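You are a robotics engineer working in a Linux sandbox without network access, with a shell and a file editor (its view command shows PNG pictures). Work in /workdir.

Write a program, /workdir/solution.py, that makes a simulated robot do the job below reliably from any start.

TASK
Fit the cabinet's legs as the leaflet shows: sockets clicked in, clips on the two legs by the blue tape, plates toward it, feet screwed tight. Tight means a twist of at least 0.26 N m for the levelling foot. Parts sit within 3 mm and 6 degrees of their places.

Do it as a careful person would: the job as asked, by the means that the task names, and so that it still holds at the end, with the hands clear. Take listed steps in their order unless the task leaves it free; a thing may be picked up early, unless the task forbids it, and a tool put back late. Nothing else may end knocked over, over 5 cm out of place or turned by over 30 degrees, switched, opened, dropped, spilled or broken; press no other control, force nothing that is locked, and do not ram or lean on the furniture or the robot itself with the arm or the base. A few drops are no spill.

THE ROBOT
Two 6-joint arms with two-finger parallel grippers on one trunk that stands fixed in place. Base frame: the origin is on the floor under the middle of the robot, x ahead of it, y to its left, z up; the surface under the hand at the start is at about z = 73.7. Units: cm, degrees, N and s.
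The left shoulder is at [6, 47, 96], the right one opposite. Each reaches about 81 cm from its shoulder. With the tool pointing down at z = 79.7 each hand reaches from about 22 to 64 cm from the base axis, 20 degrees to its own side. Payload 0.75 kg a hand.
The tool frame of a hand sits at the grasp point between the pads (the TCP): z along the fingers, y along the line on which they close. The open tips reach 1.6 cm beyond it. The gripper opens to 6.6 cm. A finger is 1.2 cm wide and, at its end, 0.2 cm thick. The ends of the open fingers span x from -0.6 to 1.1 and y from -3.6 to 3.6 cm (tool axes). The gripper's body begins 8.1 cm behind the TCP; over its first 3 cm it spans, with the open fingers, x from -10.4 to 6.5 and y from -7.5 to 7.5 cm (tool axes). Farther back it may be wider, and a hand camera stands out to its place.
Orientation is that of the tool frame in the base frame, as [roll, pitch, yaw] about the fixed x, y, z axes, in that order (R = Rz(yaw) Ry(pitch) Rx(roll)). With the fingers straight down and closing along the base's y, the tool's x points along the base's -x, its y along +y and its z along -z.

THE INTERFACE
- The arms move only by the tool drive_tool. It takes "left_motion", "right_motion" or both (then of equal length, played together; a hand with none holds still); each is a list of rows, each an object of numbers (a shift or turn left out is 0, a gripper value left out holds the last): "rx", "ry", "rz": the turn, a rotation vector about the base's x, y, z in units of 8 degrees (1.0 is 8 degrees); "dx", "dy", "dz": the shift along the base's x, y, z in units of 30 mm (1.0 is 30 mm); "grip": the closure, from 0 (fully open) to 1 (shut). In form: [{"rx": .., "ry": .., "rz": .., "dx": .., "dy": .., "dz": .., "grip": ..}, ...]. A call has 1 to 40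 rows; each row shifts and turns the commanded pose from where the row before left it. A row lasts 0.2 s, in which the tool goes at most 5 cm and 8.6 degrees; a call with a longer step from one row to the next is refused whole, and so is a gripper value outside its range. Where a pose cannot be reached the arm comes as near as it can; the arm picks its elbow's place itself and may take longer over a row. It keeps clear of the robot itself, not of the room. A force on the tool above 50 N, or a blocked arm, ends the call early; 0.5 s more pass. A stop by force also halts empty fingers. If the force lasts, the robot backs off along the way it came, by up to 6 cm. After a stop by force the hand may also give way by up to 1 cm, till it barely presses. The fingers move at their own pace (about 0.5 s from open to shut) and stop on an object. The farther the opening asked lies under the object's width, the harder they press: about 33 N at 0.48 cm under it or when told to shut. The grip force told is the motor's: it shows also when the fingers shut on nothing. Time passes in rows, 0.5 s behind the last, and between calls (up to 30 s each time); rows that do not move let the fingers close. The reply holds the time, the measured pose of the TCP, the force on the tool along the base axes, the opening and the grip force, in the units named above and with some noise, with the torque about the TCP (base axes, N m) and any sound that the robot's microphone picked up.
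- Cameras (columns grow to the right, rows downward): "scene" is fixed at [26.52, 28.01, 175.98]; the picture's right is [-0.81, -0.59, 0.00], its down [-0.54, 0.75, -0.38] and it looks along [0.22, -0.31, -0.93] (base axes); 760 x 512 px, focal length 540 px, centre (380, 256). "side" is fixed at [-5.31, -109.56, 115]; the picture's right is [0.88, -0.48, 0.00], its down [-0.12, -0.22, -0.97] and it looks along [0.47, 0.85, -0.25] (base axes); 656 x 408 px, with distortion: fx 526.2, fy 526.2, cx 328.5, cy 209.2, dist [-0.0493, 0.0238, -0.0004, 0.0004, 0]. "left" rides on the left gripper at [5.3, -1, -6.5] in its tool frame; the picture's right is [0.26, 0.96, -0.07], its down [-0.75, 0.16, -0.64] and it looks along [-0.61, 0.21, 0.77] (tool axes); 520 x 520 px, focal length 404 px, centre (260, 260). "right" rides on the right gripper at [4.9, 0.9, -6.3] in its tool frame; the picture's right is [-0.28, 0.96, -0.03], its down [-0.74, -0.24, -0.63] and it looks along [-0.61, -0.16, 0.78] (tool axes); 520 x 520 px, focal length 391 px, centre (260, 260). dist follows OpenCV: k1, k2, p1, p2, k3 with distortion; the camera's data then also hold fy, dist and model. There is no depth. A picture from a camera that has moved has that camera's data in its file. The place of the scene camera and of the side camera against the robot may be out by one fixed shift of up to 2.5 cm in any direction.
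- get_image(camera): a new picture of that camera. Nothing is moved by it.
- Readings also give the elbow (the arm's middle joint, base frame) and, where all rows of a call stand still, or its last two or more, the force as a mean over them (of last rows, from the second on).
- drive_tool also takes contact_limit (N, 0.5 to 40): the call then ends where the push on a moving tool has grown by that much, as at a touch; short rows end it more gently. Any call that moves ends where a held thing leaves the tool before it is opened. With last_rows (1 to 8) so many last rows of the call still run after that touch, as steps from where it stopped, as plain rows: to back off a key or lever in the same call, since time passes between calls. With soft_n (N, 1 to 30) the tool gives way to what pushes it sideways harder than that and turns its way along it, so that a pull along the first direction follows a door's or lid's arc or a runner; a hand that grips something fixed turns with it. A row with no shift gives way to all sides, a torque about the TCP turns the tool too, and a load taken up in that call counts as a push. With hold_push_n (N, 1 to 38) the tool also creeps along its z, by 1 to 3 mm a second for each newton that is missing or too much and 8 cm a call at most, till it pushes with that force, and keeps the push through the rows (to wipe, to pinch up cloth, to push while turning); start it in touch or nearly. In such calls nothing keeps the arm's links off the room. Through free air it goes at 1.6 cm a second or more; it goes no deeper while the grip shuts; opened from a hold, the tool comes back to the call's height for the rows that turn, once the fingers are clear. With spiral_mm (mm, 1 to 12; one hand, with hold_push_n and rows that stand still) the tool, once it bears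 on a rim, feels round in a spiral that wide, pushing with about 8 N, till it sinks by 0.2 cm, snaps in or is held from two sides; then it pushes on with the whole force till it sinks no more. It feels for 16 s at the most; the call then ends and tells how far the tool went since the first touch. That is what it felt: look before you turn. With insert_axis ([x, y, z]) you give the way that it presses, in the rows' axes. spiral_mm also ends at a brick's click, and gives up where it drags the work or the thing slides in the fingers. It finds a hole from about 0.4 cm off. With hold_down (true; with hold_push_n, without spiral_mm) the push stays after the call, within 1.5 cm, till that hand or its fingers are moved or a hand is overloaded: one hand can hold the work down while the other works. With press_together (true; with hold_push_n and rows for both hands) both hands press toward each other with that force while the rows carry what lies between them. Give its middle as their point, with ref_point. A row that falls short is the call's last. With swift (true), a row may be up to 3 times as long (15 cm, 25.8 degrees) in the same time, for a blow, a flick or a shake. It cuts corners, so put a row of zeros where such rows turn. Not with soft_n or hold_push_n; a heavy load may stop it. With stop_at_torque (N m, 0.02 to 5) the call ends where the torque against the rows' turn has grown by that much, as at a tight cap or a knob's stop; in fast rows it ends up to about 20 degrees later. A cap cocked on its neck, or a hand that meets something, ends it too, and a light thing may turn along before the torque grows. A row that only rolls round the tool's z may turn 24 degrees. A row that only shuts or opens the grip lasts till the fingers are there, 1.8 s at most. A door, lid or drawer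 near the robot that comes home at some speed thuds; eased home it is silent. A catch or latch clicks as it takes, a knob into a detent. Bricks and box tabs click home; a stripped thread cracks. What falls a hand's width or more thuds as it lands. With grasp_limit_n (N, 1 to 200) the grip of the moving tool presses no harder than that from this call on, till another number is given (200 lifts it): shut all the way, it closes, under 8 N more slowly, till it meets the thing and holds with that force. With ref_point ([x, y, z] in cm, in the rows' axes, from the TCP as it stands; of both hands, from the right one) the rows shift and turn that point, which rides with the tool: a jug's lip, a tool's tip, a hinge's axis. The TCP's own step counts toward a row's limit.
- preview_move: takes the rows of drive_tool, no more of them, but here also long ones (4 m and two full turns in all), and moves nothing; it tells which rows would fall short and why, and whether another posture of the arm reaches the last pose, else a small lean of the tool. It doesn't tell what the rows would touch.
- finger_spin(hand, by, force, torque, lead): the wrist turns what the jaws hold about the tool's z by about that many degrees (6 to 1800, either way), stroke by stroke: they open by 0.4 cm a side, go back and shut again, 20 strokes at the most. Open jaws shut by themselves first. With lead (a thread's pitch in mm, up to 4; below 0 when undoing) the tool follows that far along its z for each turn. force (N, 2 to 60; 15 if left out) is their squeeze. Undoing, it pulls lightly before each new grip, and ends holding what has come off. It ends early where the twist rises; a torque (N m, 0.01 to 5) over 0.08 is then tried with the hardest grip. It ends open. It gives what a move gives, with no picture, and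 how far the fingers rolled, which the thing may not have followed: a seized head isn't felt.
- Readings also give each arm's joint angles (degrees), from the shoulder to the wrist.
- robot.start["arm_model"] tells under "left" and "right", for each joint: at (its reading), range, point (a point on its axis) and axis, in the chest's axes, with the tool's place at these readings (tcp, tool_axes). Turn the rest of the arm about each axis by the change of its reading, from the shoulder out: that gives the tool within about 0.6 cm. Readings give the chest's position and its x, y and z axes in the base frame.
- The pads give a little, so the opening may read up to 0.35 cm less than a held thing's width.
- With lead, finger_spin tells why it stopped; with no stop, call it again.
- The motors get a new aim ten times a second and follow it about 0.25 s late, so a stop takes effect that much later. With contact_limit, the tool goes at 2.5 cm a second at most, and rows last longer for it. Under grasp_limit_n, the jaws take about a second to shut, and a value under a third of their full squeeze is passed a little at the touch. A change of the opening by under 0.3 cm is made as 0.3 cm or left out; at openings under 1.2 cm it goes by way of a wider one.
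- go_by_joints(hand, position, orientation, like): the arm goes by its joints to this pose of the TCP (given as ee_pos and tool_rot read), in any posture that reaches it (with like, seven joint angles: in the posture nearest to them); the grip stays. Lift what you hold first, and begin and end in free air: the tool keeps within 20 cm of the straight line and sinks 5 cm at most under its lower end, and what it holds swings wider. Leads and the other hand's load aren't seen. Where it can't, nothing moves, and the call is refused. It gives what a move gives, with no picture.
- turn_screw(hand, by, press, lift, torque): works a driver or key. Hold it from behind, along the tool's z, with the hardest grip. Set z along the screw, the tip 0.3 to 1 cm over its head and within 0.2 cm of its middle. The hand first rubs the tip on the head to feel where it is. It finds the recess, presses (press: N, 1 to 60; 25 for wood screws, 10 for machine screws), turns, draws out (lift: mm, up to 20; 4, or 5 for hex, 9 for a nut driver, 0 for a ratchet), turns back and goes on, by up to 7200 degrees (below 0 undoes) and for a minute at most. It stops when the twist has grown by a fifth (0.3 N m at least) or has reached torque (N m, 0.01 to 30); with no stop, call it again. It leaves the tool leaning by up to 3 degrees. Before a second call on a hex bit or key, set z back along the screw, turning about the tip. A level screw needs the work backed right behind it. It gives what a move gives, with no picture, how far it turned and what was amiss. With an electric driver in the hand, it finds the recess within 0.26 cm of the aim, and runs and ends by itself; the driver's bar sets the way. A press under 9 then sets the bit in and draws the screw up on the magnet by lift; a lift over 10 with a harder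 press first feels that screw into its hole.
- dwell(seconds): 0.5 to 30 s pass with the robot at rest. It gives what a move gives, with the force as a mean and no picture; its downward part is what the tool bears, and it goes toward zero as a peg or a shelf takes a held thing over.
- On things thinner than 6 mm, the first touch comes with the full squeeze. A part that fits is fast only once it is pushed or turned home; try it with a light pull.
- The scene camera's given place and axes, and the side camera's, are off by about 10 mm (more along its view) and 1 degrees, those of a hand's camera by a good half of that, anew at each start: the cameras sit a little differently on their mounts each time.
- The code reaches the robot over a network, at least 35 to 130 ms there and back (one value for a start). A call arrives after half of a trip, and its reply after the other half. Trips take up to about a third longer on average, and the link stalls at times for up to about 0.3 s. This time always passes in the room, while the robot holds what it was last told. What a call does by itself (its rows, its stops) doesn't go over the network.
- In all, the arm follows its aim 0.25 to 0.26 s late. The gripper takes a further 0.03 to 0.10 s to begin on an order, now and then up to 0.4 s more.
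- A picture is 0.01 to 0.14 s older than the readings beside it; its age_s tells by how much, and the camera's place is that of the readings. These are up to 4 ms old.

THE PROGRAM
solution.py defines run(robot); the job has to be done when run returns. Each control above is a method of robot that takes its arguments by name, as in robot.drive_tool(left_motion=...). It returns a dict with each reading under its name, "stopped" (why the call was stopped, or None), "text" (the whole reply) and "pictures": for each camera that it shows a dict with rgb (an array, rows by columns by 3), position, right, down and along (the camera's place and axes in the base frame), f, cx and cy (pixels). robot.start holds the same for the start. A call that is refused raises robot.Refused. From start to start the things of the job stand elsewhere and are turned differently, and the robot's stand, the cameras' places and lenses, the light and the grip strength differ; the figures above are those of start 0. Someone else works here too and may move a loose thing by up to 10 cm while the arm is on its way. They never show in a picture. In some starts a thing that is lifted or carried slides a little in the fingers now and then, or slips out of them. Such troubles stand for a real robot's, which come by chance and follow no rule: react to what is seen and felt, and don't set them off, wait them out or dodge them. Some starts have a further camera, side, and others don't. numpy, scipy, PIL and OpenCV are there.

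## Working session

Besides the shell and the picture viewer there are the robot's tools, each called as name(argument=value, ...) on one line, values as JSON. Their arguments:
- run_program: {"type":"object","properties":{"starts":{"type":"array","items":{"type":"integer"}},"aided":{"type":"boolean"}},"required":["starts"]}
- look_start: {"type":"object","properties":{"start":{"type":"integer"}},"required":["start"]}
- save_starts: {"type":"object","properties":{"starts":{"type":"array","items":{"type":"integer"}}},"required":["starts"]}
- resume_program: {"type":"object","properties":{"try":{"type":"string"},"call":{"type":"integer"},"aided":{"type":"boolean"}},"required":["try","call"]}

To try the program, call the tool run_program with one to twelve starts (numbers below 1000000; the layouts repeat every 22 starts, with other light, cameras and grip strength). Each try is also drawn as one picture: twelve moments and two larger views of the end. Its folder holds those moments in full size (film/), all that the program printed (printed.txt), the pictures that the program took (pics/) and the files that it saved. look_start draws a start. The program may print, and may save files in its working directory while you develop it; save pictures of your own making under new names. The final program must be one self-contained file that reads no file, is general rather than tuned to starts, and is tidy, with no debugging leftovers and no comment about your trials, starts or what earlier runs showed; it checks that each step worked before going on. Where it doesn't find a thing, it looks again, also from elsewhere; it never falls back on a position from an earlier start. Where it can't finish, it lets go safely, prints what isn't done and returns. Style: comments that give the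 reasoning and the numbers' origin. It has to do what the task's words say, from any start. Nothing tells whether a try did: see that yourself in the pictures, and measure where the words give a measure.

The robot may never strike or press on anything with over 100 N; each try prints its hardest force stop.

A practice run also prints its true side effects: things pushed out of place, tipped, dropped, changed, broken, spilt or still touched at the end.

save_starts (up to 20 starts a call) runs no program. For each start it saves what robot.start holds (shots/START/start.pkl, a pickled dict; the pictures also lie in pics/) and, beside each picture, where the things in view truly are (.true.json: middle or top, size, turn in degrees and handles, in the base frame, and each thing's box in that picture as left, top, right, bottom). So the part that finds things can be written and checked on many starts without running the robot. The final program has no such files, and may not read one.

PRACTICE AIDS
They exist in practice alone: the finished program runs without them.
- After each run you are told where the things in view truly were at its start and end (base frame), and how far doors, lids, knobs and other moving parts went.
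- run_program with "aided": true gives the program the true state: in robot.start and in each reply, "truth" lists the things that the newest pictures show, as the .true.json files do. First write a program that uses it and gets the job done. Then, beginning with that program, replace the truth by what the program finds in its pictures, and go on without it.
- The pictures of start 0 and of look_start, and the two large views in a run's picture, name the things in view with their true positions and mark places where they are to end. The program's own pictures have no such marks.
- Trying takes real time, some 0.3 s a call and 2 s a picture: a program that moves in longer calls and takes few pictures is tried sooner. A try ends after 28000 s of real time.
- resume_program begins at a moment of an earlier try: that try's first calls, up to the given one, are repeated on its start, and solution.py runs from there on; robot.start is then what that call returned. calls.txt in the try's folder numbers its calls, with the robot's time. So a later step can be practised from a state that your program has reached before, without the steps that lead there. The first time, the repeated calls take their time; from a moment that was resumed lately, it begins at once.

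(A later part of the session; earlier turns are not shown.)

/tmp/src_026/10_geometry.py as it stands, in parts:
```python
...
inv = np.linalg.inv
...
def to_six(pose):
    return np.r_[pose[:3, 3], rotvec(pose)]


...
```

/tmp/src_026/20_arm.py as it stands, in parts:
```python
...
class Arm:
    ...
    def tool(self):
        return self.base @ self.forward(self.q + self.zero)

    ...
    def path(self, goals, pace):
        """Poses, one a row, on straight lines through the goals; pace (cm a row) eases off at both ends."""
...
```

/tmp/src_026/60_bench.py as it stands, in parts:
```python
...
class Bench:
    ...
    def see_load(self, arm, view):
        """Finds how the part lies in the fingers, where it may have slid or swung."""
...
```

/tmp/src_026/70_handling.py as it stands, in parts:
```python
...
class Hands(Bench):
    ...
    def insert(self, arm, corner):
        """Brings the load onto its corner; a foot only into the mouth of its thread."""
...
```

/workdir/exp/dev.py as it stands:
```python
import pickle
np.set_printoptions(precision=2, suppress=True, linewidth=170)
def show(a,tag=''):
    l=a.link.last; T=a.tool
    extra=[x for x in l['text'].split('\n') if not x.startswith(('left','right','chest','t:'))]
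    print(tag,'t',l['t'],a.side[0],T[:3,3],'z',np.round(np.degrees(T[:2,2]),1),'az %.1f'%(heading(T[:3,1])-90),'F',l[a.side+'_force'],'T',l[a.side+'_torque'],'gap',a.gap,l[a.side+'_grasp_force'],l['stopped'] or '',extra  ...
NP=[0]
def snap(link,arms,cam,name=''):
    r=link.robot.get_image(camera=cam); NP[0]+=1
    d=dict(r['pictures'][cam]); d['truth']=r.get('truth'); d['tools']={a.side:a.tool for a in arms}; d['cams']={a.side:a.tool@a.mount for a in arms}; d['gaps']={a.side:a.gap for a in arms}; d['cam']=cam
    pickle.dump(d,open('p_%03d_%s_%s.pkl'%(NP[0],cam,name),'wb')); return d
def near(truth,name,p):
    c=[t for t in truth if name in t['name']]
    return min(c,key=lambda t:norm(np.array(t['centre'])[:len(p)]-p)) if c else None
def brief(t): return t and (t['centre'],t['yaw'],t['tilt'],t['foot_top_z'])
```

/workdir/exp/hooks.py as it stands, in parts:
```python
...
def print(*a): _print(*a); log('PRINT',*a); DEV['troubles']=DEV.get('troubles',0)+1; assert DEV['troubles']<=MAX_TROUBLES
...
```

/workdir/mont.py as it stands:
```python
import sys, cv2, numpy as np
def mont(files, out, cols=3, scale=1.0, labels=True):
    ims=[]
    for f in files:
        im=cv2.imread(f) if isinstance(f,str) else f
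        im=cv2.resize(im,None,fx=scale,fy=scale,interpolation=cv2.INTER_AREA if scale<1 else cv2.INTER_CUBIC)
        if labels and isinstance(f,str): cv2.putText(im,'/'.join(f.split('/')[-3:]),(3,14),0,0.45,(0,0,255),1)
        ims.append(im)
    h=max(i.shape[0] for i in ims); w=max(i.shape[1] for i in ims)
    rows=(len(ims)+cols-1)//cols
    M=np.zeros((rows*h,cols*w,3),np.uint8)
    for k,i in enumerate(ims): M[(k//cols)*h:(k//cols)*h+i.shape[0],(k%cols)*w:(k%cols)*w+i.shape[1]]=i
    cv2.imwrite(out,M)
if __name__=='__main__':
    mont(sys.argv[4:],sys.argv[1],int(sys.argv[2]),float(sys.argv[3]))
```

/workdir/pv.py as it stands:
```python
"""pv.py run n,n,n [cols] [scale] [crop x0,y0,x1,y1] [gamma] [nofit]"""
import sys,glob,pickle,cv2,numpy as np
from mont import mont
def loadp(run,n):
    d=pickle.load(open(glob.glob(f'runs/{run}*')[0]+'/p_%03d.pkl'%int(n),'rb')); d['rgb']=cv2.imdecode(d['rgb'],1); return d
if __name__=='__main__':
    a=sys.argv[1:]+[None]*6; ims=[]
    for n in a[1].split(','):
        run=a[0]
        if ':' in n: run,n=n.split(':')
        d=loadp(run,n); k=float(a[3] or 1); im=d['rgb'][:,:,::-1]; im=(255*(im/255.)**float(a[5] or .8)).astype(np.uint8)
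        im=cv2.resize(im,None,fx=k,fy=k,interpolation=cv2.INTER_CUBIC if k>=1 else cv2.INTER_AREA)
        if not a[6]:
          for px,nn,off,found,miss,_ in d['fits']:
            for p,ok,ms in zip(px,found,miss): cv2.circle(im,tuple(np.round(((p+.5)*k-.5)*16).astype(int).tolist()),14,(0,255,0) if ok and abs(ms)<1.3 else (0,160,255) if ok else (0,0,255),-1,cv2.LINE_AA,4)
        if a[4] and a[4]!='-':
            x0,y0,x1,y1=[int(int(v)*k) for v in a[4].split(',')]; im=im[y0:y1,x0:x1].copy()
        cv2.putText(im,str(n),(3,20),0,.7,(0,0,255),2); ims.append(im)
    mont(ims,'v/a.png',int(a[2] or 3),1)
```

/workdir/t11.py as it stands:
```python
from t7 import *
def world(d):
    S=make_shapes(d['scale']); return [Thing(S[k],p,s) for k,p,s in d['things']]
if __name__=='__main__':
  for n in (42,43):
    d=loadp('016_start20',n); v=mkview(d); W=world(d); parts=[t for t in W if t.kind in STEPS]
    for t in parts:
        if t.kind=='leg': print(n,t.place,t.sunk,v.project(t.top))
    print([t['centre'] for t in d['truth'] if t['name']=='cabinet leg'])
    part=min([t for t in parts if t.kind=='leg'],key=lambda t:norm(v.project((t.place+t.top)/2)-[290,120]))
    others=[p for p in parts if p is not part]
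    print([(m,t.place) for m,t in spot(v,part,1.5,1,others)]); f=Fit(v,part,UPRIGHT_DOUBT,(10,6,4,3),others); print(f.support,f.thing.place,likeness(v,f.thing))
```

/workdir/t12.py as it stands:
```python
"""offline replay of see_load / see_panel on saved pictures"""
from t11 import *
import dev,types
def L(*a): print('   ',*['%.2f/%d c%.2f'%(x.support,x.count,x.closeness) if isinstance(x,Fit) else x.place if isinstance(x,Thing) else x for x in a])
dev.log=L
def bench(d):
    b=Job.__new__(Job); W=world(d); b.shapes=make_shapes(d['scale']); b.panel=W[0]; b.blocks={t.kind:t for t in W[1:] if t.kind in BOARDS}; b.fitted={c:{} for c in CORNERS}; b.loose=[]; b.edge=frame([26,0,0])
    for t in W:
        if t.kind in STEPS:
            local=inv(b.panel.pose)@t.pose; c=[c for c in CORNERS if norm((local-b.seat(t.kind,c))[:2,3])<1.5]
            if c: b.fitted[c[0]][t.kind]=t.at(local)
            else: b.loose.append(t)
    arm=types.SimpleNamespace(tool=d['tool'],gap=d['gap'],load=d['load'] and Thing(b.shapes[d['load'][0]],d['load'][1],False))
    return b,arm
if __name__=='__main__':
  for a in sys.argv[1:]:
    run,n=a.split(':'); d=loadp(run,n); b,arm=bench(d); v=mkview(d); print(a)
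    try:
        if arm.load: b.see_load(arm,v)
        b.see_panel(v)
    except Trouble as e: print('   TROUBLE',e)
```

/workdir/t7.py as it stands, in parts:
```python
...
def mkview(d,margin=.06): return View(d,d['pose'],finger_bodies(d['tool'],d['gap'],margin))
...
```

run_program(starts=[220,221,222,223,224,225,226,227,228,229,230,231])

```text
start 220: the program ran to its end; ended at 1520 s after 915 calls; force stops 0; side effects: none; picture: runs/026_start220/film.png
truly, at the start (base frame, cm): cabinet floor panel middle [55.0, 3.6, 74.5], turned -70.0 degrees; cabinet leg middle [34.9, -31.0, 78.4], turned 89.0 degrees; kick board clip middle [44.6, 37.3, 74.5], turned -89.0 degrees; cabinet leg middle [42.6, -31.3, 78.4], turned 88.0 degrees; kick board clip middle [46.3, 27.2, 74.5], turned -111.0 degrees; cabinet leg middle [50.3, -31.5, 78.4], turned 88.0 degrees; cabinet leg middle [58.0, -31.8, 78.4], turned 88.0 degrees; leg socket middle [60.4, 39.2, 76.1], turned -77.0 degrees; levelling foot middle [34.6, -38.6, 75.6], turned -67.0 degrees; leg socket middle [62.3, 31.1, 76.1], turned -77.0 degrees; levelling foot middle [42.3, -38.9, 75.6], turned -47.0 degrees; leg socket middle [68.5, 41.1, 76.1], turned -77.0 degrees; levelling foot middle [50.0, -39.1, 75.6], turned -81.0 degrees; leg socket middle [70.4, 33.0, 76.1], turned -77.0 degrees; levelling foot middle [57.7, -39.4, 75.6], turned 53.0 degrees; leg block middle [46.3, -35.3, 74.7], turned -92.0 degrees
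truly, at the end (base frame, cm): cabinet floor panel middle [54.5, -0.3, 74.5], turned -94.0 degrees; cabinet leg middle [62.0, -13.3, 80.5], turned 86.0 degrees; kick board clip middle [46.7, 12.7, 78.7], turned -93.0 degrees; cabinet leg middle [45.4, -12.2, 80.5], turned 86.0 degrees; kick board clip middle [45.0, -12.2, 78.7], turned -92.0 degrees; cabinet leg middle [47.0, 12.8, 80.5], turned 86.0 degrees; cabinet leg middle [63.7, 11.7, 80.5], turned 176.0 degrees; leg socket middle [63.7, 11.7, 76.1], turned -94.0 degrees; levelling foot middle [63.7, 11.7, 84.8], turned 137.0 degrees; leg socket middle [47.0, 12.8, 76.1], turned -94.0 degrees; levelling foot middle [47.0, 12.8, 84.8], turned 159.0 degrees; leg socket middle [62.1, -13.4, 76.1], turned -94.0 degrees; levelling foot middle [62.0, -13.3, 84.8], turned 92.0 degrees; leg socket middle [45.4, -12.3, 76.1], turned -94.0 degrees; levelling foot middle [45.4, -12.2, 84.8], turned -126.0 degrees; leg block middle [46.2, -35.3, 74.7], turned -92.0 degrees
All legs are fitted.

start 221: the program ran to its end; ended at 1632 s after 918 calls; force stops 0; side effects: none; picture: runs/026_start221/film.png
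truly, at the start (base frame, cm): cabinet floor panel middle [53.5, -4.0, 74.0], turned -122.0 degrees; cabinet leg middle [43.3, -31.7, 77.9], turned 87.0 degrees; kick board clip middle [43.9, 37.4, 74.0], turned -76.0 degrees; cabinet leg middle [50.9, -32.1, 77.9], turned 1.0 degrees; kick board clip middle [43.9, 23.7, 74.0], turned -144.0 degrees; cabinet leg middle [58.6, -32.5, 77.9], turned 87.0 degrees; cabinet leg middle [66.3, -32.9, 77.9], turned 87.0 degrees; leg socket middle [62.3, 39.4, 75.6], turned -126.0 degrees; levelling foot middle [42.8, -39.3, 75.1], turned -41.0 degrees; leg socket middle [57.4, 32.7, 75.6], turned -126.0 degrees; levelling foot middle [50.5, -39.7, 75.1], turned -113.0 degrees; leg socket middle [69.0, 34.5, 75.6], turned -126.0 degrees; levelling foot middle [58.2, -40.1, 75.1], turned -56.0 degrees; leg socket middle [64.1, 27.8, 75.6], turned -126.0 degrees; levelling foot middle [65.9, -40.5, 75.1], turned 76.0 degrees; leg block middle [54.5, -36.2, 74.2], turned -93.0 degrees
truly, at the end (base frame, cm): cabinet floor panel middle [54.0, -1.1, 74.0], turned -101.0 degrees; cabinet leg middle [59.8, -14.9, 80.0], turned 79.0 degrees; kick board clip middle [47.6, 12.7, 78.2], turned -98.0 degrees; cabinet leg middle [48.1, 12.7, 80.0], turned 79.0 degrees; kick board clip middle [43.0, -11.8, 78.2], turned -101.0 degrees; cabinet leg middle [43.5, -11.9, 80.0], turned 169.0 degrees; cabinet leg middle [64.5, 9.6, 80.0], turned 169.0 degrees; leg socket middle [64.5, 9.6, 75.6], turned -101.0 degrees; levelling foot middle [48.1, 12.7, 84.2], turned -164.0 degrees; leg socket middle [48.1, 12.7, 75.6], turned -101.0 degrees; levelling foot middle [59.8, -14.9, 84.2], turned 84.0 degrees; leg socket middle [43.5,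 -11.9, 75.6], turned -101.0 degrees; levelling foot middle [43.5, -11.9, 84.2], turned 166.0 degrees; leg socket middle [59.9, -15.0, 75.6], turned -101.0 degrees; levelling foot middle [64.5, 9.6, 84.2], turned -44.0 degrees; leg block middle [54.3, -36.2, 74.2], turned -94.0 degrees
All legs are fitted.

start 222: the program ran to its end; ended at 1541 s after 846 calls; force stops 0; side effects: none; picture: runs/026_start222/film.png
truly, at the start (base frame, cm): cabinet floor panel middle [53.3, -0.2, 74.8], turned -112.0 degrees; cabinet leg middle [31.6, -32.4, 79.0], turned -2.0 degrees; kick board clip middle [44.7, 34.8, 74.8], turned -66.0 degrees; cabinet leg middle [40.0, -32.3, 79.0], turned 91.0 degrees; kick board clip middle [38.6, 24.9, 74.8], turned -137.0 degrees; cabinet leg middle [48.4, -32.3, 79.0], turned -87.0 degrees; cabinet leg middle [56.7, -32.2, 79.0], turned 5.0 degrees; leg socket middle [57.2, 40.4, 76.4], turned -101.0 degrees; levelling foot middle [31.7, -40.7, 76.0], turned -37.0 degrees; leg socket middle [55.0, 31.6, 76.4], turned 76.0 degrees; levelling foot middle [40.1, -40.6, 76.0], turned 43.0 degrees; leg socket middle [66.0, 38.2, 76.4], turned 76.0 degrees; levelling foot middle [48.4, -40.5, 76.0], turned -151.0 degrees; leg socket middle [63.8, 29.4, 76.4], turned 76.0 degrees; levelling foot middle [56.8, -40.5, 76.0], turned -168.0 degrees; leg block middle [44.2, -36.5, 75.0], turned -89.0 degrees
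truly, at the end (base frame, cm): cabinet floor panel middle [53.4, -2.0, 74.8], turned -91.0 degrees; cabinet leg middle [62.1, -15.9, 81.3], turned -1.0 degrees; kick board clip middle [44.1, 11.8, 79.3], turned -90.0 degrees; cabinet leg middle [44.0, -15.4, 81.3], turned 89.0 degrees; kick board clip middle [43.5, -15.3, 79.3], turned -92.0 degrees; cabinet leg middle [44.6, 11.8, 81.3], turned -91.0 degrees; cabinet leg middle [62.8, 11.4, 81.3], turned -1.0 degrees; leg socket middle [62.8, 11.4, 76.4], turned -91.0 degrees; levelling foot middle [44.0, -15.4, 85.9], turned 38.0 degrees; leg socket middle [44.7, 11.8, 76.4], turned 89.0 degrees; levelling foot middle [44.6, 11.8, 85.9], turned 158.0 degrees; leg socket middle [44.0, -15.5, 76.4], turned 89.0 degrees; levelling foot middle [62.8, 11.4, 85.9], turned -45.0 degrees; leg socket middle [62.2, -15.9, 76.4], turned 89.0 degrees; levelling foot middle [62.1, -15.9, 85.9], turned -90.0 degrees; leg block middle [44.1, -36.6, 75.0], turned -90.0 degrees
All legs are fitted.

start 223: the program ran to its end; ended at 1624 s after 980 calls; force stops 0; side effects: none; picture: runs/026_start223/film.png
truly, at the start (base frame, cm): cabinet floor panel middle [53.7, 11.2, 75.7], turned -83.0 degrees; cabinet leg middle [42.7, -16.8, 79.5], turned 74.0 degrees; kick board clip middle [42.5, 54.6, 75.7], turned -74.0 degrees; cabinet leg middle [50.0, -19.0, 79.5], turned -18.0 degrees; kick board clip middle [42.2, 38.9, 75.7], turned -156.0 degrees; cabinet leg middle [57.4, -21.1, 79.5], turned -111.0 degrees; cabinet leg middle [64.8, -23.2, 79.5], turned -110.0 degrees; leg socket middle [55.1, 47.7, 77.2], turned -66.0 degrees; levelling foot middle [40.6, -24.1, 76.8], turned -145.0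 degrees; leg socket middle [58.4, 40.1, 77.2], turned -66.0 degrees; levelling foot middle [47.9, -26.2, 76.8], turned -30.0 degrees; leg socket middle [62.7, 51.0, 77.2], turned -66.0 degrees; levelling foot middle [55.3, -28.4, 76.8], turned -93.0 degrees; leg socket middle [66.0, 43.4, 77.2], turned -66.0 degrees; levelling foot middle [62.6, -30.5, 76.8], turned -152.0 degrees; leg block middle [52.6, -23.8, 75.9], turned -106.0 degrees
truly, at the end (base frame, cm): cabinet floor panel middle [54.0, 10.9, 75.7], turned -104.0 degrees; cabinet leg middle [58.9, -3.3, 81.6], turned 76.0 degrees; kick board clip middle [48.7, 25.2, 79.8], turned -106.0 degrees; cabinet leg middle [42.9, 0.8, 81.6], turned -14.0 degrees; kick board clip middle [42.5, 0.9, 79.8], turned -106.0 degrees; cabinet leg middle [49.1, 25.0, 81.6], turned -104.0 degrees; cabinet leg middle [65.1, 21.0, 81.6], turned -14.0 degrees; leg socket middle [65.1, 21.0, 77.2], turned -104.0 degrees; levelling foot middle [58.9, -3.3, 85.9], turned -51.0 degrees; leg socket middle [49.0, 25.1, 77.2], turned -104.0 degrees; levelling foot middle [42.9, 0.8, 85.9], turned 76.0 degrees; leg socket middle [59.0, -3.2, 77.2], turned -104.0 degrees; levelling foot middle [49.1, 25.0, 85.9], turned 16.0 degrees; leg socket middle [42.8, 0.9, 77.2], turned -104.0 degrees; levelling foot middle [65.1, 21.0, 85.9], turned -19.0 degrees; socket block middle [60.4, 45.6, 75.7], turned -67.0 degrees
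All legs are fitted.

start 224: the program ran to its end; ended at 1479 s after 861 calls; force stops 0; side effects: none; picture: runs/026_start224/film.png
truly, at the start (base frame, cm): cabinet floor panel middle [55.0, 1.0, 74.5], turned -94.0 degrees; cabinet leg middle [39.4, -27.6, 78.8], turned 180.0 degrees; kick board clip middle [44.3, 40.4, 74.5], turned -95.0 degrees; cabinet leg middle [48.0, -27.5, 78.8], turned -88.0 degrees; kick board clip middle [49.0, 28.1, 74.5], turned -91.0 degrees; cabinet leg middle [56.6, -27.5, 78.8], turned 90.0 degrees; cabinet leg middle [65.2, -27.4, 78.8], turned 178.0 degrees; leg socket middle [60.3, 38.6, 76.2], turned 84.0 degrees; levelling foot middle [39.5, -36.1, 75.7], turned 54.0 degrees; leg socket middle [59.4, 29.3, 76.2], turned 84.0 degrees; levelling foot middle [48.1, -36.0, 75.7], turned 160.0 degrees; leg socket middle [69.5, 37.6, 76.2], turned 84.0 degrees; levelling foot middle [56.6, -36.0, 75.7], turned -134.0 degrees; leg socket middle [68.6, 28.4, 76.2], turned 84.0 degrees; levelling foot middle [65.2, -35.9, 75.7], turned 154.0 degrees; leg block middle [52.3, -31.9, 74.7], turned -90.0 degrees
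truly, at the end (base frame, cm): cabinet floor panel middle [54.8, 0.8, 74.5], turned -94.0 degrees; cabinet leg middle [63.1, -13.7, 81.2], turned 176.0 degrees; kick board clip middle [45.9, 15.3, 79.2], turned -91.0 degrees; cabinet leg middle [44.6, -12.5, 81.2], turned -94.0 degrees; kick board clip middle [44.1, -12.4, 79.1], turned -95.0 degrees; cabinet leg middle [46.4, 15.4, 81.2], turned 176.0 degrees; cabinet leg middle [64.9, 14.2, 81.2], turned 176.0 degrees; leg socket middle [65.0, 14.2, 76.2], turned 86.0 degrees; levelling foot middle [44.6, -12.5, 85.9], turned 97.0 degrees; leg socket middle [46.4, 15.4, 76.2], turned 86.0 degrees; levelling foot middle [46.4, 15.4, 85.9], turned -151.0 degrees; leg socket middle [63.2, -13.7, 76.2], turned 86.0 degrees; levelling foot middle [63.1, -13.7, 85.9], turned -99.0 degrees; leg socket middle [44.6, -12.5, 76.2], turned 86.0 degrees; levelling foot middle [64.9, 14.2, 85.9], turned -129.0 degrees; leg block middle [52.3, -31.8, 74.7], turned -89.0 degrees
All legs are fitted.

start 225: the program ran to its end; ended at 1785 s after 1025 calls; force stops 0; side effects: none; picture: runs/026_start225/film.png
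truly, at the start (base frame, cm): cabinet floor panel middle [53.0, 11.2, 74.0], turned -110.0 degrees; cabinet leg middle [37.6, -22.7, 78.1], turned -81.0 degrees; kick board clip middle [41.3, 50.2, 74.0], turned -63.0 degrees; cabinet leg middle [45.6, -21.6, 78.1], turned 98.0 degrees; kick board clip middle [39.6, 36.9, 74.0], turned -133.0 degrees; cabinet leg middle [53.6, -20.5, 78.1], turned -169.0 degrees; cabinet leg middle [61.7, -19.4, 78.1], turned 4.0 degrees; leg socket middle [51.5, 48.8, 75.6], turned -97.0 degrees; levelling foot middle [38.7, -30.6, 75.2], turned 55.0 degrees; leg socket middle [50.4, 40.1, 75.6], turned -97.0 degrees; levelling foot middle [46.7, -29.5, 75.2], turned 7.0 degrees; leg socket middle [60.2, 47.7, 75.6], turned -97.0 degrees; levelling foot middle [54.7, -28.4, 75.2], turned -145.0 degrees; leg socket middle [59.1, 39.0, 75.6], turned -97.0 degrees; levelling foot middle [62.8, -27.3, 75.2], turned 95.0 degrees; leg block middle [50.2, -25.1, 74.2], turned -82.0 degrees
truly, at the end (base frame, cm): cabinet floor panel middle [51.4, 7.2, 74.0], turned -109.0 degrees; cabinet leg middle [55.3, -8.1, 80.3], turned -109.0 degrees; kick board clip middle [47.0, 22.7, 78.4], turned -108.0 degrees; cabinet leg middle [47.4, 22.6, 80.3], turned 161.0 degrees; kick board clip middle [38.3, -2.1, 78.4], turned -111.0 degrees; cabinet leg middle [38.8, -2.3, 80.3], turned -109.0 degrees; cabinet leg middle [64.0, 16.7, 80.3], turned 71.0 degrees; leg socket middle [38.8, -2.3, 75.6], turned -109.0 degrees; levelling foot middle [55.3, -8.1, 84.8], turned 156.0 degrees; leg socket middle [47.5, 22.6, 75.6], turned -109.0 degrees; levelling foot middle [47.4, 22.6, 84.8], turned 146.0 degrees; leg socket middle [55.4, -8.1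, 75.6], turned -109.0 degrees; levelling foot middle [38.8, -2.3, 84.8], turned -19.0 degrees; leg socket middle [64.0, 16.7, 75.6], turned -109.0 degrees; levelling foot middle [64.0, 16.7, 84.8], turned -154.0 degrees; socket block middle [55.6, 44.0, 74.0], turned -98.0 degrees
All legs are fitted.

start 226: the program ran to its end; ended at 1647 s after 919 calls; force stops 0; side effects: none; picture: runs/026_start226/film.png
truly, at the start (base frame, cm): cabinet floor panel middle [50.7, 6.6, 74.8], turned -89.0 degrees; cabinet leg middle [38.3, -23.8, 78.8], turned 87.0 degrees; kick board clip middle [38.3, 42.6, 74.8], turned -29.0 degrees; cabinet leg middle [46.3, -24.3, 78.8], turned 1.0 degrees; kick board clip middle [46.9, 37.9, 74.8], turned -101.0 degrees; cabinet leg middle [54.3, -24.8, 78.8], turned -98.0 degrees; cabinet leg middle [62.4, -25.3, 78.8], turned 172.0 degrees; leg socket middle [63.1, 47.8, 76.4], turned -112.0 degrees; levelling foot middle [37.8, -31.7, 75.9], turned 57.0 degrees; leg socket middle [59.8, 39.7, 76.4], turned -112.0 degrees; levelling foot middle [45.8, -32.2, 75.9], turned 96.0 degrees; leg socket middle [71.2, 44.4, 76.4], turned -112.0 degrees; levelling foot middle [53.9, -32.7, 75.9], turned 51.0 degrees; leg socket middle [67.8, 36.4, 76.4], turned -112.0 degrees; levelling foot middle [61.9, -33.2, 75.9], turned -23.0 degrees; leg block middle [50.1, -28.6, 75.0], turned -93.0 degrees
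truly, at the end (base frame, cm): cabinet floor panel middle [50.6, 2.7, 74.8], turned -97.0 degrees; cabinet leg middle [57.6, -11.3, 81.0], turned 83.0 degrees; kick board clip middle [39.9, -9.1, 79.1], turned -98.0 degrees; cabinet leg middle [40.3, -9.2, 81.0], turned -9.0 degrees; kick board clip middle [43.1, 16.8, 79.1], turned -97.0 degrees; cabinet leg middle [43.5, 16.8, 81.0], turned -98.0 degrees; cabinet leg middle [60.8, 14.7, 81.0], turned 174.0 degrees; leg socket middle [60.9, 14.7, 76.4], turned -97.0 degrees; levelling foot middle [57.6, -11.3, 85.5], turned 119.0 degrees; leg socket middle [43.5, 16.8, 76.4], turned -97.0 degrees; levelling foot middle [40.3, -9.2, 85.5], turned -176.0 degrees; leg socket middle [40.3, -9.2, 76.4], turned -97.0 degrees; levelling foot middle [43.5, 16.8, 85.5], turned 140.0 degrees; leg socket middle [57.7, -11.3, 76.4], turned -97.0 degrees; levelling foot middle [60.8, 14.7, 85.5], turned 90.0 degrees; leg block middle [49.9, -28.6, 75.0], turned -93.0 degrees
All legs are fitted.

start 227: the program ran to its end; ended at 1586 s after 902 calls; force stops 0; side effects: none; picture: runs/026_start227/film.png
truly, at the start (base frame, cm): cabinet floor panel middle [58.1, -2.4, 74.6], turned -99.0 degrees; cabinet leg middle [42.8, -27.2, 78.9], turned 65.0 degrees; kick board clip middle [43.4, 36.0, 74.6], turned -100.0 degrees; cabinet leg middle [50.8, -30.8, 78.9], turned 152.0 degrees; kick board clip middle [42.6, 27.6, 74.6], turned -164.0 degrees; cabinet leg middle [58.7, -34.5, 78.9], turned 65.0 degrees; cabinet leg middle [66.7, -38.1, 78.9], turned -27.0 degrees; leg socket middle [60.1, 40.7, 76.3], turned 51.0 degrees; levelling foot middle [39.2, -35.0, 75.8], turned 89.0 degrees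; leg socket middle [54.1, 33.3, 76.3], turned 51.0 degrees; levelling foot middle [47.2, -38.7, 75.8], turned -3.0 degrees; leg socket middle [67.5, 34.7, 76.3], turned 51.0 degrees; levelling foot middle [55.1, -42.3, 75.8], turned 53.0 degrees; leg socket middle [61.5, 27.3, 76.3], turned 54.0 degrees; levelling foot middle [63.1, -46.0, 75.8], turned -43.0 degrees; leg block middle [52.9, -36.7, 74.8], turned -115.0 degrees
truly, at the end (base frame, cm): cabinet floor panel middle [58.3, -0.8, 74.6], turned -95.0 degrees; cabinet leg middle [47.6, -14.2, 81.4], turned 84.0 degrees; kick board clip middle [47.1, -14.0, 79.3], turned -95.0 degrees; cabinet leg middle [50.1, 14.2, 81.4], turned 175.0 degrees; kick board clip middle [49.7, 14.2, 79.3], turned -93.0 degrees; cabinet leg middle [66.5, -15.8, 81.4], turned 85.0 degrees; cabinet leg middle [69.0, 12.5, 81.4], turned -5.0 degrees; leg socket middle [69.0, 12.6, 76.3], turned 85.0 degrees; levelling foot middle [47.6, -14.2, 86.2], turned -112.0 degrees; leg socket middle [50.1, 14.2, 76.3], turned 85.0 degrees; levelling foot middle [50.1, 14.2, 86.2], turned -172.0 degrees; leg socket middle [47.6, -14.2, 76.3], turned -95.0 degrees; levelling foot middle [69.0, 12.5, 86.2], turned -119.0 degrees; leg socket middle [66.5, -15.9, 76.3], turned 85.0 degrees; levelling foot middle [66.5, -15.8, 86.2], turned 114.0 degrees; leg block middle [52.9, -36.7, 74.8], turned -115.0 degrees
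All legs are fitted.

start 228: the program ran to its end; ended at 1605 s after 948 calls; force stops 0; side effects: none; picture: runs/026_start228/film.png
truly, at the start (base frame, cm): cabinet floor panel middle [60.3, 5.5, 75.3], turned -86.0 degrees; cabinet leg middle [45.5, -28.9, 79.4], turned 0.0 degrees; kick board clip middle [48.0, 41.1, 75.3], turned -71.0 degrees; cabinet leg middle [53.6, -28.9, 79.4], turned 90.0 degrees; kick board clip middle [42.2, 33.4, 75.3], turned -108.0 degrees; cabinet leg middle [61.7, -28.9, 79.4], turned 90.0 degrees; cabinet leg middle [69.8, -28.9, 79.4], turned 90.0 degrees; leg socket middle [55.8, 43.0, 76.9], turned -86.0 degrees; levelling foot middle [45.5, -37.0, 76.5], turned 132.0 degrees; leg socket middle [56.4, 34.3, 76.9], turned -86.0 degrees; levelling foot middle [53.6, -36.9, 76.5], turned -129.0 degrees; leg socket middle [64.5, 43.7, 76.9], turned -86.0 degrees; levelling foot middle [61.7, -36.9, 76.5], turned 121.0 degrees; leg socket middle [65.2, 34.9, 76.9], turned -86.0 degrees; levelling foot middle [69.8, -36.9, 76.5], turned 124.0 degrees; leg block middle [57.7, -33.0, 75.5], turned -90.0 degrees
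truly, at the end (base frame, cm): cabinet floor panel middle [60.3, 1.8, 75.3], turned -92.0 degrees; cabinet leg middle [68.5, -11.7, 81.6], turned -2.0 degrees; kick board clip middle [50.5, -11.1, 79.7], turned -95.0 degrees; cabinet leg middle [51.0, -11.1, 81.6], turned 87.0 degrees; kick board clip middle [51.4, 15.2, 79.7], turned -89.0 degrees; cabinet leg middle [51.9, 15.2, 81.6], turned 178.0 degrees; cabinet leg middle [69.4, 14.6, 81.6], turned 88.0 degrees; leg socket middle [69.5, 14.7, 76.9], turned -92.0 degrees; levelling foot middle [51.9, 15.2, 86.1], turned -96.0 degrees; leg socket middle [51.9, 15.3, 76.9], turned -92.0 degrees; levelling foot middle [51.0, -11.1, 86.1], turned -6.0 degrees; leg socket middle [68.6, -11.7, 76.9], turned -92.0 degrees; levelling foot middle [68.5, -11.7, 86.1], turned -134.0 degrees; leg socket middle [51.0, -11.2, 76.9], turned -92.0 degrees; levelling foot middle [69.4, 14.6, 86.1], turned -102.0 degrees
All legs are fitted.

start 229: the program ran to its end; ended at 1544 s after 858 calls; force stops 0; side effects: none; picture: runs/026_start229/film.png
truly, at the start (base frame, cm): cabinet floor panel middle [48.9, 3.3, 74.0], turned -87.0 degrees; cabinet leg middle [43.2, -26.6, 78.4], turned 85.0 degrees; kick board clip middle [47.3, 45.7, 74.0], turned -79.0 degrees; cabinet leg middle [51.9, -27.4, 78.4], turned 85.0 degrees; kick board clip middle [40.5, 36.0, 74.0], turned -119.0 degrees; cabinet leg middle [60.7, -28.3, 78.4], turned 82.0 degrees; cabinet leg middle [69.4, -29.1, 78.4], turned 85.0 degrees; leg socket middle [55.6, 42.5, 75.8], turned 93.0 degrees; levelling foot middle [42.4, -35.2, 75.3], turned -101.0 degrees; leg socket middle [56.2, 33.1, 75.8], turned 93.0 degrees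; levelling foot middle [51.1, -36.1, 75.3], turned -150.0 degrees; leg socket middle [65.1, 43.1, 75.8], turned 96.0 degrees; levelling foot middle [59.9, -36.9, 75.3], turned -8.0 degrees; leg socket middle [65.7, 33.6, 75.8], turned 93.0 degrees; levelling foot middle [68.6, -37.7, 75.3], turned -76.0 degrees; leg block middle [55.9, -32.3, 74.2], turned -95.0 degrees
truly, at the end (base frame, cm): cabinet floor panel middle [49.1, -0.3, 74.0], turned -90.0 degrees; cabinet leg middle [58.5, -14.6, 80.8], turned 90.0 degrees; kick board clip middle [39.1, 13.8, 78.8], turned -88.0 degrees; cabinet leg middle [39.6, -14.6, 80.8], turned 89.0 degrees; kick board clip middle [39.0, -14.5, 78.8], turned -92.0 degrees; cabinet leg middle [39.6, 13.9, 80.8], turned 90.0 degrees; cabinet leg middle [58.6, 13.9, 80.8], turned 180.0 degrees; leg socket middle [58.6, 13.9, 75.8], turned 90.0 degrees; levelling foot middle [58.5, -14.6, 85.7], turned 87.0 degrees; leg socket middle [39.6, 13.9, 75.8], turned 90.0 degrees; levelling foot middle [39.6, -14.6, 85.7], turned 56.0 degrees; leg socket middle [58.6, -14.6, 75.8], turned 90.0 degrees; levelling foot middle [39.6, 13.9, 85.7], turned 154.0 degrees; leg socket middle [39.6, -14.6, 75.8], turned 90.0 degrees; levelling foot middle [58.6, 13.9, 85.7], turned 154.0 degrees; leg block middle [56.0, -32.3, 74.2], turned -95.0 degrees
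front left foot: the foot doesn't come down to the panel
All legs are fitted.

start 230: the program ran to its end; ended at 1524 s after 901 calls; force stops 0; side effects: none; picture: runs/026_start230/film.png
truly, at the start (base frame, cm): cabinet floor panel middle [51.0, 0.2, 74.4], turned -105.0 degrees; cabinet leg middle [35.1, -31.9, 78.7], turned 2.0 degrees; kick board clip middle [48.0, 35.9, 74.4], turned -81.0 degrees; cabinet leg middle [43.7, -31.0, 78.7], turned 96.0 degrees; kick board clip middle [49.7, 28.2, 74.4], turned -114.0 degrees; cabinet leg middle [52.3, -30.1, 78.7], turned -175.0 degrees; cabinet leg middle [61.0, -29.3, 78.7], turned 96.0 degrees; leg socket middle [64.9, 41.4, 76.1], turned 68.0 degrees; levelling foot middle [35.9, -40.4, 75.6], turned 74.0 degrees; leg socket middle [61.3, 32.7, 76.1], turned 68.0 degrees; levelling foot middle [44.6, -39.6, 75.6], turned 69.0 degrees; leg socket middle [73.6, 37.9, 76.1], turned 66.0 degrees; levelling foot middle [53.2, -38.7, 75.6], turned -18.0 degrees; leg socket middle [70.1, 29.2, 76.1], turned 68.0 degrees; levelling foot middle [61.9, -37.8, 75.6], turned -154.0 degrees; leg block middle [48.5, -35.0, 74.6], turned -84.0 degrees
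truly, at the end (base frame, cm): cabinet floor panel middle [49.7, -0.1, 74.4], turned -93.0 degrees; cabinet leg middle [58.3, -14.7, 81.1], turned -3.0 degrees; kick board clip middle [39.0, -13.6, 79.1], turned -94.0 degrees; cabinet leg middle [39.5, -13.7, 81.1], turned 87.0 degrees; kick board clip middle [40.5, 14.5, 79.1], turned -92.0 degrees; cabinet leg middle [41.0, 14.5, 81.1], turned -93.0 degrees; cabinet leg middle [59.8, 13.6, 81.1], turned 177.0 degrees; leg socket middle [59.9, 13.6, 76.1], turned 87.0 degrees; levelling foot middle [39.5, -13.7, 85.9], turned 96.0 degrees; leg socket middle [41.0, 14.6, 76.1], turned 87.0 degrees; levelling foot middle [59.8, 13.6, 85.9], turned 124.0 degrees; leg socket middle [39.5, -13.7, 76.1], turned 87.0 degrees; levelling foot middle [41.0, 14.5, 85.9], turned 36.0 degrees; leg socket middle [58.4, -14.7, 76.1], turned 87.0 degrees; levelling foot middle [58.3, -14.7, 85.9], turned -145.0 degrees; leg block middle [48.5, -35.0, 74.6], turned -84.0 degrees
All legs are fitted.

start 231: the program ran to its end; ended at 1455 s after 831 calls; force stops 0; side effects: none; picture: runs/026_start231/film.png
truly, at the start (base frame, cm): cabinet floor panel middle [50.8, 7.5, 74.8], turned -103.0 degrees; cabinet leg middle [40.1, -27.2, 79.2], turned 98.0 degrees; kick board clip middle [31.6, 45.1, 74.8], turned -54.0 degrees; cabinet leg middle [48.9, -26.0, 79.2], turned 98.0 degrees; kick board clip middle [35.3, 32.9, 74.8], turned -87.0 degrees; cabinet leg middle [57.6, -24.8, 79.2], turned -172.0 degrees; cabinet leg middle [66.4, -23.5, 79.2], turned 94.0 degrees; leg socket middle [47.7, 49.6, 76.5], turned 77.0 degrees; levelling foot middle [41.3, -35.8, 76.0], turned 48.0 degrees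; leg socket middle [45.4, 40.2, 76.5], turned 77.0 degrees; levelling foot middle [50.1, -34.6, 76.0], turned -104.0 degrees; leg socket middle [57.0, 47.3, 76.5], turned 77.0 degrees; levelling foot middle [58.9, -33.4, 76.0], turned 81.0 degrees; leg socket middle [54.7, 38.0, 76.5], turned 77.0 degrees; levelling foot middle [67.6, -32.2, 76.0], turned 1.0 degrees; leg block middle [53.9, -29.8, 75.0], turned -82.0 degrees
truly, at the end (base frame, cm): cabinet floor panel middle [50.5, 7.1, 74.8], turned -92.0 degrees; cabinet leg middle [59.5, -7.7, 81.6], turned 88.0 degrees; kick board clip middle [40.0, -6.9, 79.5], turned -94.0 degrees; cabinet leg middle [40.4, -6.9, 81.6], turned 88.0 degrees; kick board clip middle [41.2, 22.0, 79.5], turned -92.0 degrees; cabinet leg middle [41.6, 22.0, 81.6], turned -92.0 degrees; cabinet leg middle [60.6, 21.1, 81.6], turned 88.0 degrees; leg socket middle [40.4, -6.9, 76.5], turned 88.0 degrees; levelling foot middle [59.5, -7.7, 86.5], turned -154.0 degrees; leg socket middle [60.7, 21.2, 76.5], turned 88.0 degrees; levelling foot middle [40.4, -6.9, 86.5], turned 78.0 degrees; leg socket middle [59.6, -7.6, 76.5], turned 88.0 degrees; levelling foot middle [41.6, 22.0, 86.5], turned -165.0 degrees; leg socket middle [41.5, 21.9, 76.5], turned 88.0 degrees; levelling foot middle [60.6, 21.1, 86.5], turned -155.0 degrees; socket block middle [51.2, 43.8, 74.8], turned -104.0 degrees
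All legs are fitted.
```

```bash
cd /workdir; grep -B8 -A14 "PRINT front left foot" runs/026_start229/log.txt | grep -v "  block\|survey\|stops so far" | cut -c1-200; ls runs/026_start229 | grep -v "pkl"; for s in $(seq 220 231); do echo -n "$s: "; grep "twists" runs/026_start$s/log.txt | sed 's/.*twists \[\([^]]*\)\].*/\1/' | awk '{printf "%s(%d) ", $NF, NF}'; echo -n " | down off z: "; grep "  down [lr]" runs/026_start$s/log.txt | sed 's/.*off\[\([^]]*\)\].*/\1/' | awk '{printf "%.2f ", $3}'; echo; done
```

```text
1248 #76 c729   seat sup 0.91/181 [0.03 -0.04 0.05 0.85 0.06 98.91] foot[50.30 13.75 85.78] y8 t0.6
1248 #76 c729 == front left foot 0
1254 #77 c732   sight sup 0.96/206 0.77 0
1254 #77 c732   look 12.50 [0.08 -0.03 0.04] foot[60.07 -37.38 75.48] y93 t0.3
1261 #77 c738   round r[60.07 -37.39 77.53] az 10 ln 0 sl 4.3 Fz -3 Tz -0.02 gap 6.60 off[0.01 -0.01 -0.01] goal az 10 ln 0
1272 #78 c743   load sup 0.69/156 [0.19 0.01 -0.25 -0.96 -25.90 1.07] foot[42.18 -3.25 80.01] y136 t26.3
1272 #78 c743   panel sup 1.00/25 sup 1.00/28 [-0.07 0.01 -0.00 -0.01 -0.01 -0.04] panel[40.67 -0.29 75.02] y-91 t0.0
1285 #78 c749   down r[34.50 -4.76 79.12] az 51 ln 25 sl -0.0 Fz 7 Tz 0.00 gap 4.90 off[-3.44 -4.94 -0.28] goal az 51 ln 25
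1285 #78 c749 PRINT front left foot: the foot doesn't come down to the panel
1285 #78 c749 == front left foot 1
1308 #80 c760   load sup 0.86/146 [0.21 -0.04 0.57 0.95 28.11 -1.15] foot[31.60 -1.63 80.73] y74 t27.9
1308 #80 c760   panel sup 1.00/36 sup 0.00/4 [-0.00 -0.03 0.00 -0.00 0.00 0.07] panel[40.63 -0.38 75.02] y-91 t0.0
1314 #80 c764   down r[37.52 -5.46 79.08] az -10 ln 1 sl 7.2 Fz 4 Tz -0.03 gap 4.90 off[0.03 0.14 0.14] goal az -10 ln 1
1326 #81 c770   sight sup 0.89/205 0.66 0 sup 0.58/206 0.44 51
1326 #81 c770   look 12.50 [0.01 0.04 0.01] foot[37.49 -5.43 76.92] y95 t0.3
1333 #81 c777   round l[37.32 -5.09 78.77] az -60 ln 12 sl 2.5 Fz -1 Tz -0.01 gap 6.55 off[-0.05 0.12 -0.31] goal az -60 ln 12
1342 #82 c782   load sup 0.94/139 [-0.07 -0.02 -0.02 0.14 0.19 0.22] foot[26.86 10.51 93.50] y105 t0.3
1342 #82 c782   panel sup 1.00/54 sup 0.00/8 sup 1.00/17 sup 0.00/8 [-0.03 -0.02 0.02 0.01 -0.05 -0.14] panel[40.61 -0.35 75.04] y-91 t0.0
1342 #82 c782   leg top sup 0.93/80 [-0.02 -0.05 -0.01]
1346 #82 c784   touch l[30.99 14.17 89.50] az -52 ln 12 sl 19.8 Fz 3 Tz 0.08 gap 4.85 off[-0.04 -0.14 -0.01] goal az -51 ln 11
calls.txt
film
film.png
log.txt
pics
printed.txt
solution.py
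220: 0.58(9) 0.60(7) 0.56(13) 0.60(10)  | down off z: -0.01 0.00 0.04 0.01 -0.02 0.08 0.05 
221: 0.72(10) 0.63(9) 0.70(9) 0.64(8)  | down off z: 0.07 0.08 -0.04 -0.00 0.03 0.04 0.02 
222: 0.68(5) 0.67(5) 0.72(12) 0.56(7)  | down off z: 0.05 0.06 -0.00 0.03 -0.02 0.02 0.05 
223: 0.10(30) 0.62(21) 0.58(10) 0.52(12) 0.61(12)  | down off z: 0.03 0.01 0.00 0.01 -0.05 0.05 0.02 
224: 0.61(14) 0.56(19) 0.49(12) 0.58(15)  | down off z: -0.02 -0.03 0.04 -0.00 -0.12 0.07 0.06 
225: 0.15(30) 0.49(15) 0.57(7) 0.62(7) 0.57(8)  | down off z: -0.03 -0.05 -0.00 -0.02 -0.06 0.05 0.05 
226: 0.69(3) 0.81(10) 0.63(8) 0.59(7)  | down off z: 0.02 0.02 0.00 -0.03 -0.02 0.03 0.03 
227: 0.59(5) 0.57(13) 0.63(14) 0.69(7)  | down off z: -0.01 -0.01 0.12 0.07 -0.03 0.09 0.10 
228: 0.56(7) 0.68(8) 0.48(21) 0.68(9)  | down off z: 0.04 0.04 -0.07 -0.14 -0.03 -0.05 -0.08 
229: 0.61(9) 0.78(11) 0.73(3) 0.55(7)  | down off z: -0.03 -0.02 -0.00 0.03 -0.04 0.06 -0.28 0.14 
230: 0.67(18) 0.69(4) 0.56(22) 0.63(11)  | down off z: -0.01 0.01 -0.03 -0.01 -0.04 0.02 0.07 
231: 0.64(7) 0.69(15) 0.64(7) 0.55(7)  | down off z: 0.06 0.08 -0.02 -0.03 0.01 0.00 -0.02 
```

View /workdir/runs/026_start229/film.png

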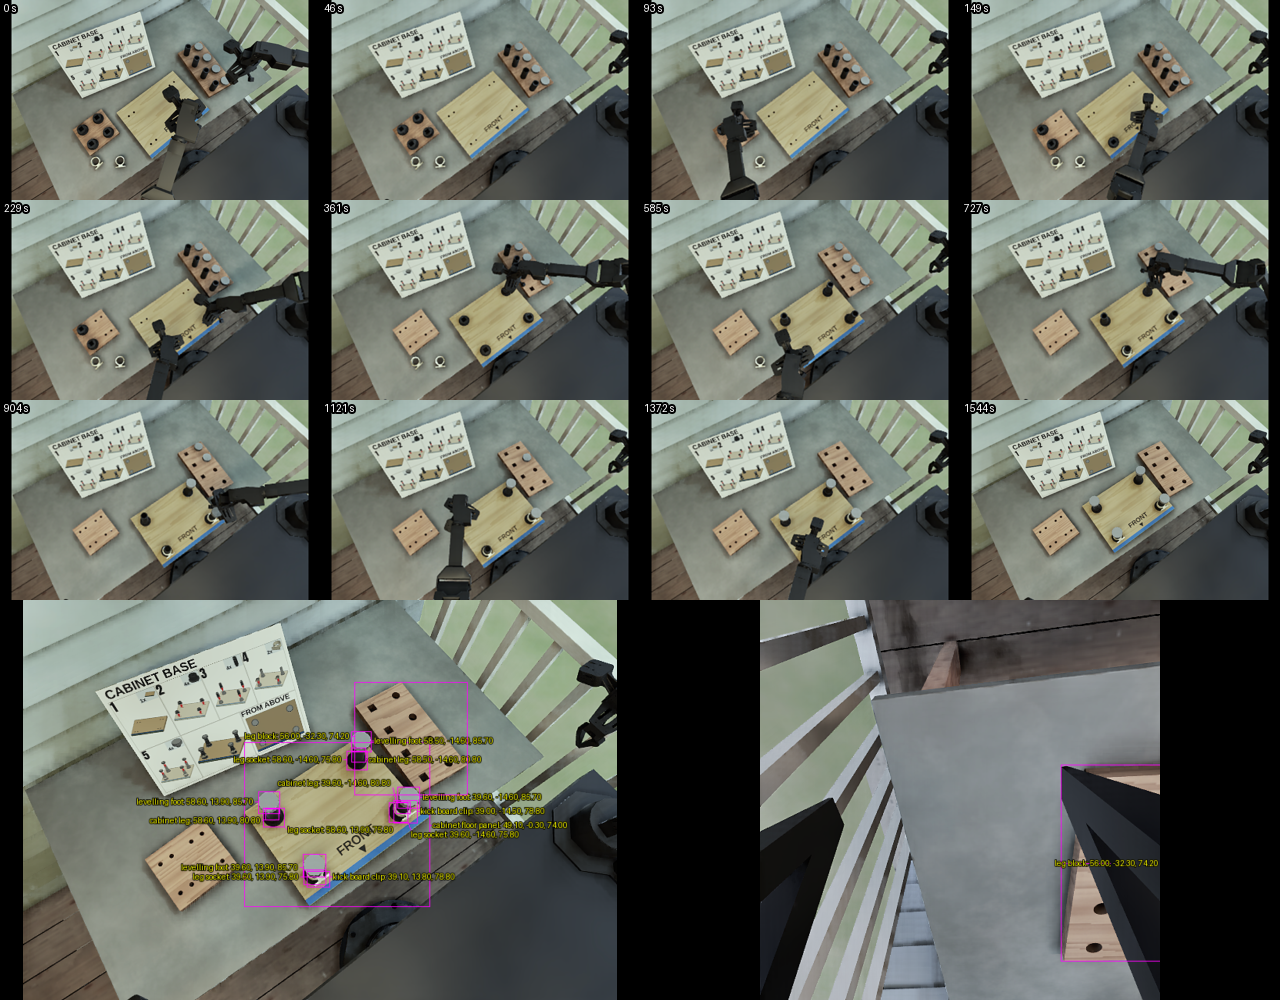

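```bash
cd /workdir && python3 pv.py 026_start229 78,80 2 1.0; python3 t12.py 026_start229:78; echo; for s in $(seq 220 231); do grep "  load sup" runs/026_start$s/log.txt | awk -v s=$s '{split($6,a,"/"); if (a[1]<0.85) print s,$2,$6,$7,$8,$9,$10,$11,$12,substr($13,1,5)}'; done; echo seats;  for s in $(seq 220 231); do grep "  seat sup" runs/026_start$s/log.txt | awk -v s=$s '{split($6,a,"/"); if (a[1]<0.75) print s,$2,$6,$7,$8,$9,$10,$11,$12,substr($13,1,5)}'; done
```

```text
026_start229:78
      load 0.69/156 c0.55 [  0.19   0.01  -0.25  -0.96 -25.9    1.07] [42.18 -3.25 80.01]
      panel 1.00/25 c0.98 1.00/28 c0.95 [-0.07  0.01 -0.   -0.01 -0.01 -0.04] [40.67 -0.29 75.02]

221 #62 0.83/226 [-0.06 0.02 0.02 0.47 -0.39 -0.02] clip[
222 #56 0.83/59 [0.02 0.03 0.00 -0.17 0.20 -0.06] leg[3
222 #64 0.72/232 [-0.10 0.01 -0.03 -0.25 -0.33 0.32] clip[
224 #27 0.84/142 [0.05 0.00 0.00 -0.11 -0.01 0.57] socke
224 #59 0.83/235 [-0.05 0.01 0.07 -0.40 -1.90 0.24] clip[
224 #62 0.79/233 [0.04 0.00 0.08 -0.23 -0.64 0.96] clip[
225 #49 0.84/114 [0.12 0.01 0.02 -0.22 -0.41 -14.38] leg[4
225 #51 0.80/98 [0.08 0.06 -0.02 0.02 0.95 1.06] leg[5
225 #59 0.81/228 [0.04 0.05 0.02 0.19 -0.48 0.48] clip[
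225 #62 0.81/228 [0.10 0.06 0.01 -0.01 -0.32 -0.20] clip[
227 #49 0.72/81 [0.07 -0.05 0.03 0.20 1.53 2.79] leg[4
228 #50 0.84/97 [0.04 -0.09 0.04 -1.36 -0.55 15.52] leg[4
228 #65 0.84/211 [0.00 -0.13 0.01 -0.28 -0.61 -0.42] clip[
228 #68 0.84/144 [0.02 -0.09 -0.01 0.30 -0.08 0.36] foot[
229 #49 0.73/97 [0.11 -0.03 -0.05 -0.10 -0.52 -12.59] leg[4
229 #51 0.81/107 [0.04 0.01 0.00 -0.00 0.58 0.22] leg[4
229 #62 0.83/239 [0.01 0.01 0.01 -0.05 -0.49 0.12] clip[
229 #78 0.69/156 [0.19 0.01 -0.25 -0.96 -25.90 1.07] foot[
230 #64 0.82/234 [0.03 -0.03 0.07 -0.48 -0.36 0.84] clip[
230 #67 0.79/148 [0.06 -0.00 -0.00 0.35 -0.16 -0.25] foot[
231 #62 0.78/229 [0.04 0.01 0.05 0.07 -0.52 0.14] clip[
231 #73 0.81/144 [0.10 -0.01 -0.03 0.25 -0.55 0.02] foot[
seats
```

View /workdir/v/a.png

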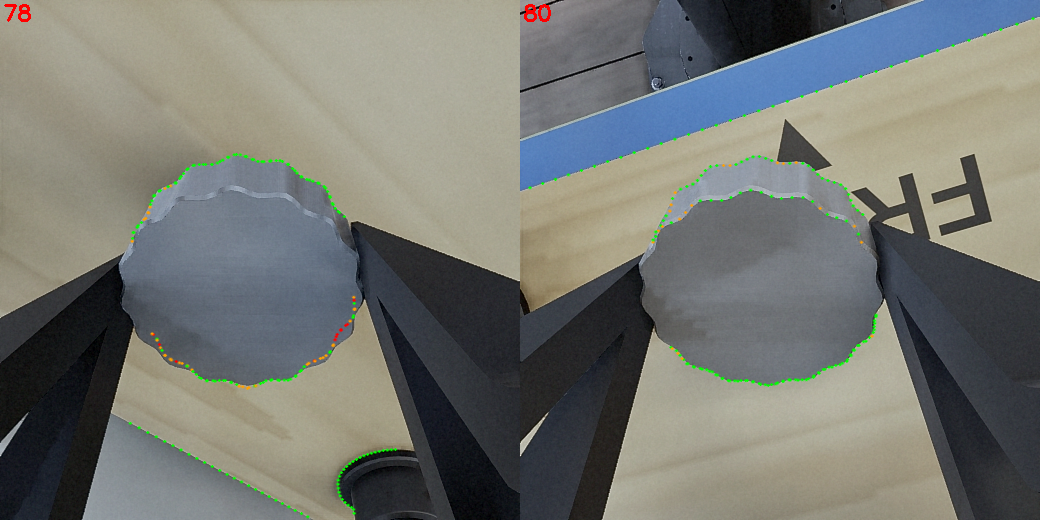

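```bash
cd /workdir && cat > /tmp/s3.py <<'E'
import sys; sys.path.insert(0,'/workdir')
from t12 import *
F0=dev.Fit
class F(F0):
    def __init__(s,*a,**k):
        F0.__init__(s,*a,**k); ALL.append(s)
ALL=[]; dev.Fit=F
run,n=sys.argv[1].split(':'); d=loadp(run,n); b,arm=bench(d); v=mkview(d); P=arm.tool@arm.load.pose
b.see_load(arm,v)
for i,f in enumerate(ALL):
    if i<3 or f.closeness>.48: print(i,'%.2f %.2f %d'%(f.support,f.closeness,f.count),to_six(inv(P)@f.pose))
E
python3 /tmp/s3.py 026_start229:78
```

```text
      load 0.69/156 c0.55 [  0.19   0.01  -0.25  -0.96 -25.9    1.07] [42.18 -3.25 80.01]
0 0.16 0.14 147 [  0.03  -0.01   0.07  -1.99  -0.02 -10.78]
1 0.23 0.20 150 [ 0.03  0.03  0.05  1.48  0.29 -0.6 ]
2 0.33 0.25 150 [ 0.04 -0.17 -0.09  0.84 -1.18  6.38]
4 0.69 0.55 156 [  0.07  -0.62  -0.15 -25.81  -2.27   1.07]
5 0.69 0.52 154 [  0.08  -0.6   -0.14 -25.19  -2.22   1.42]
7 0.71 0.53 156 [  0.07  -0.59  -0.14 -24.91  -2.2    0.95]
10 0.69 0.49 153 [  0.07  -0.5   -0.09 -21.99  -1.68   0.54]
```

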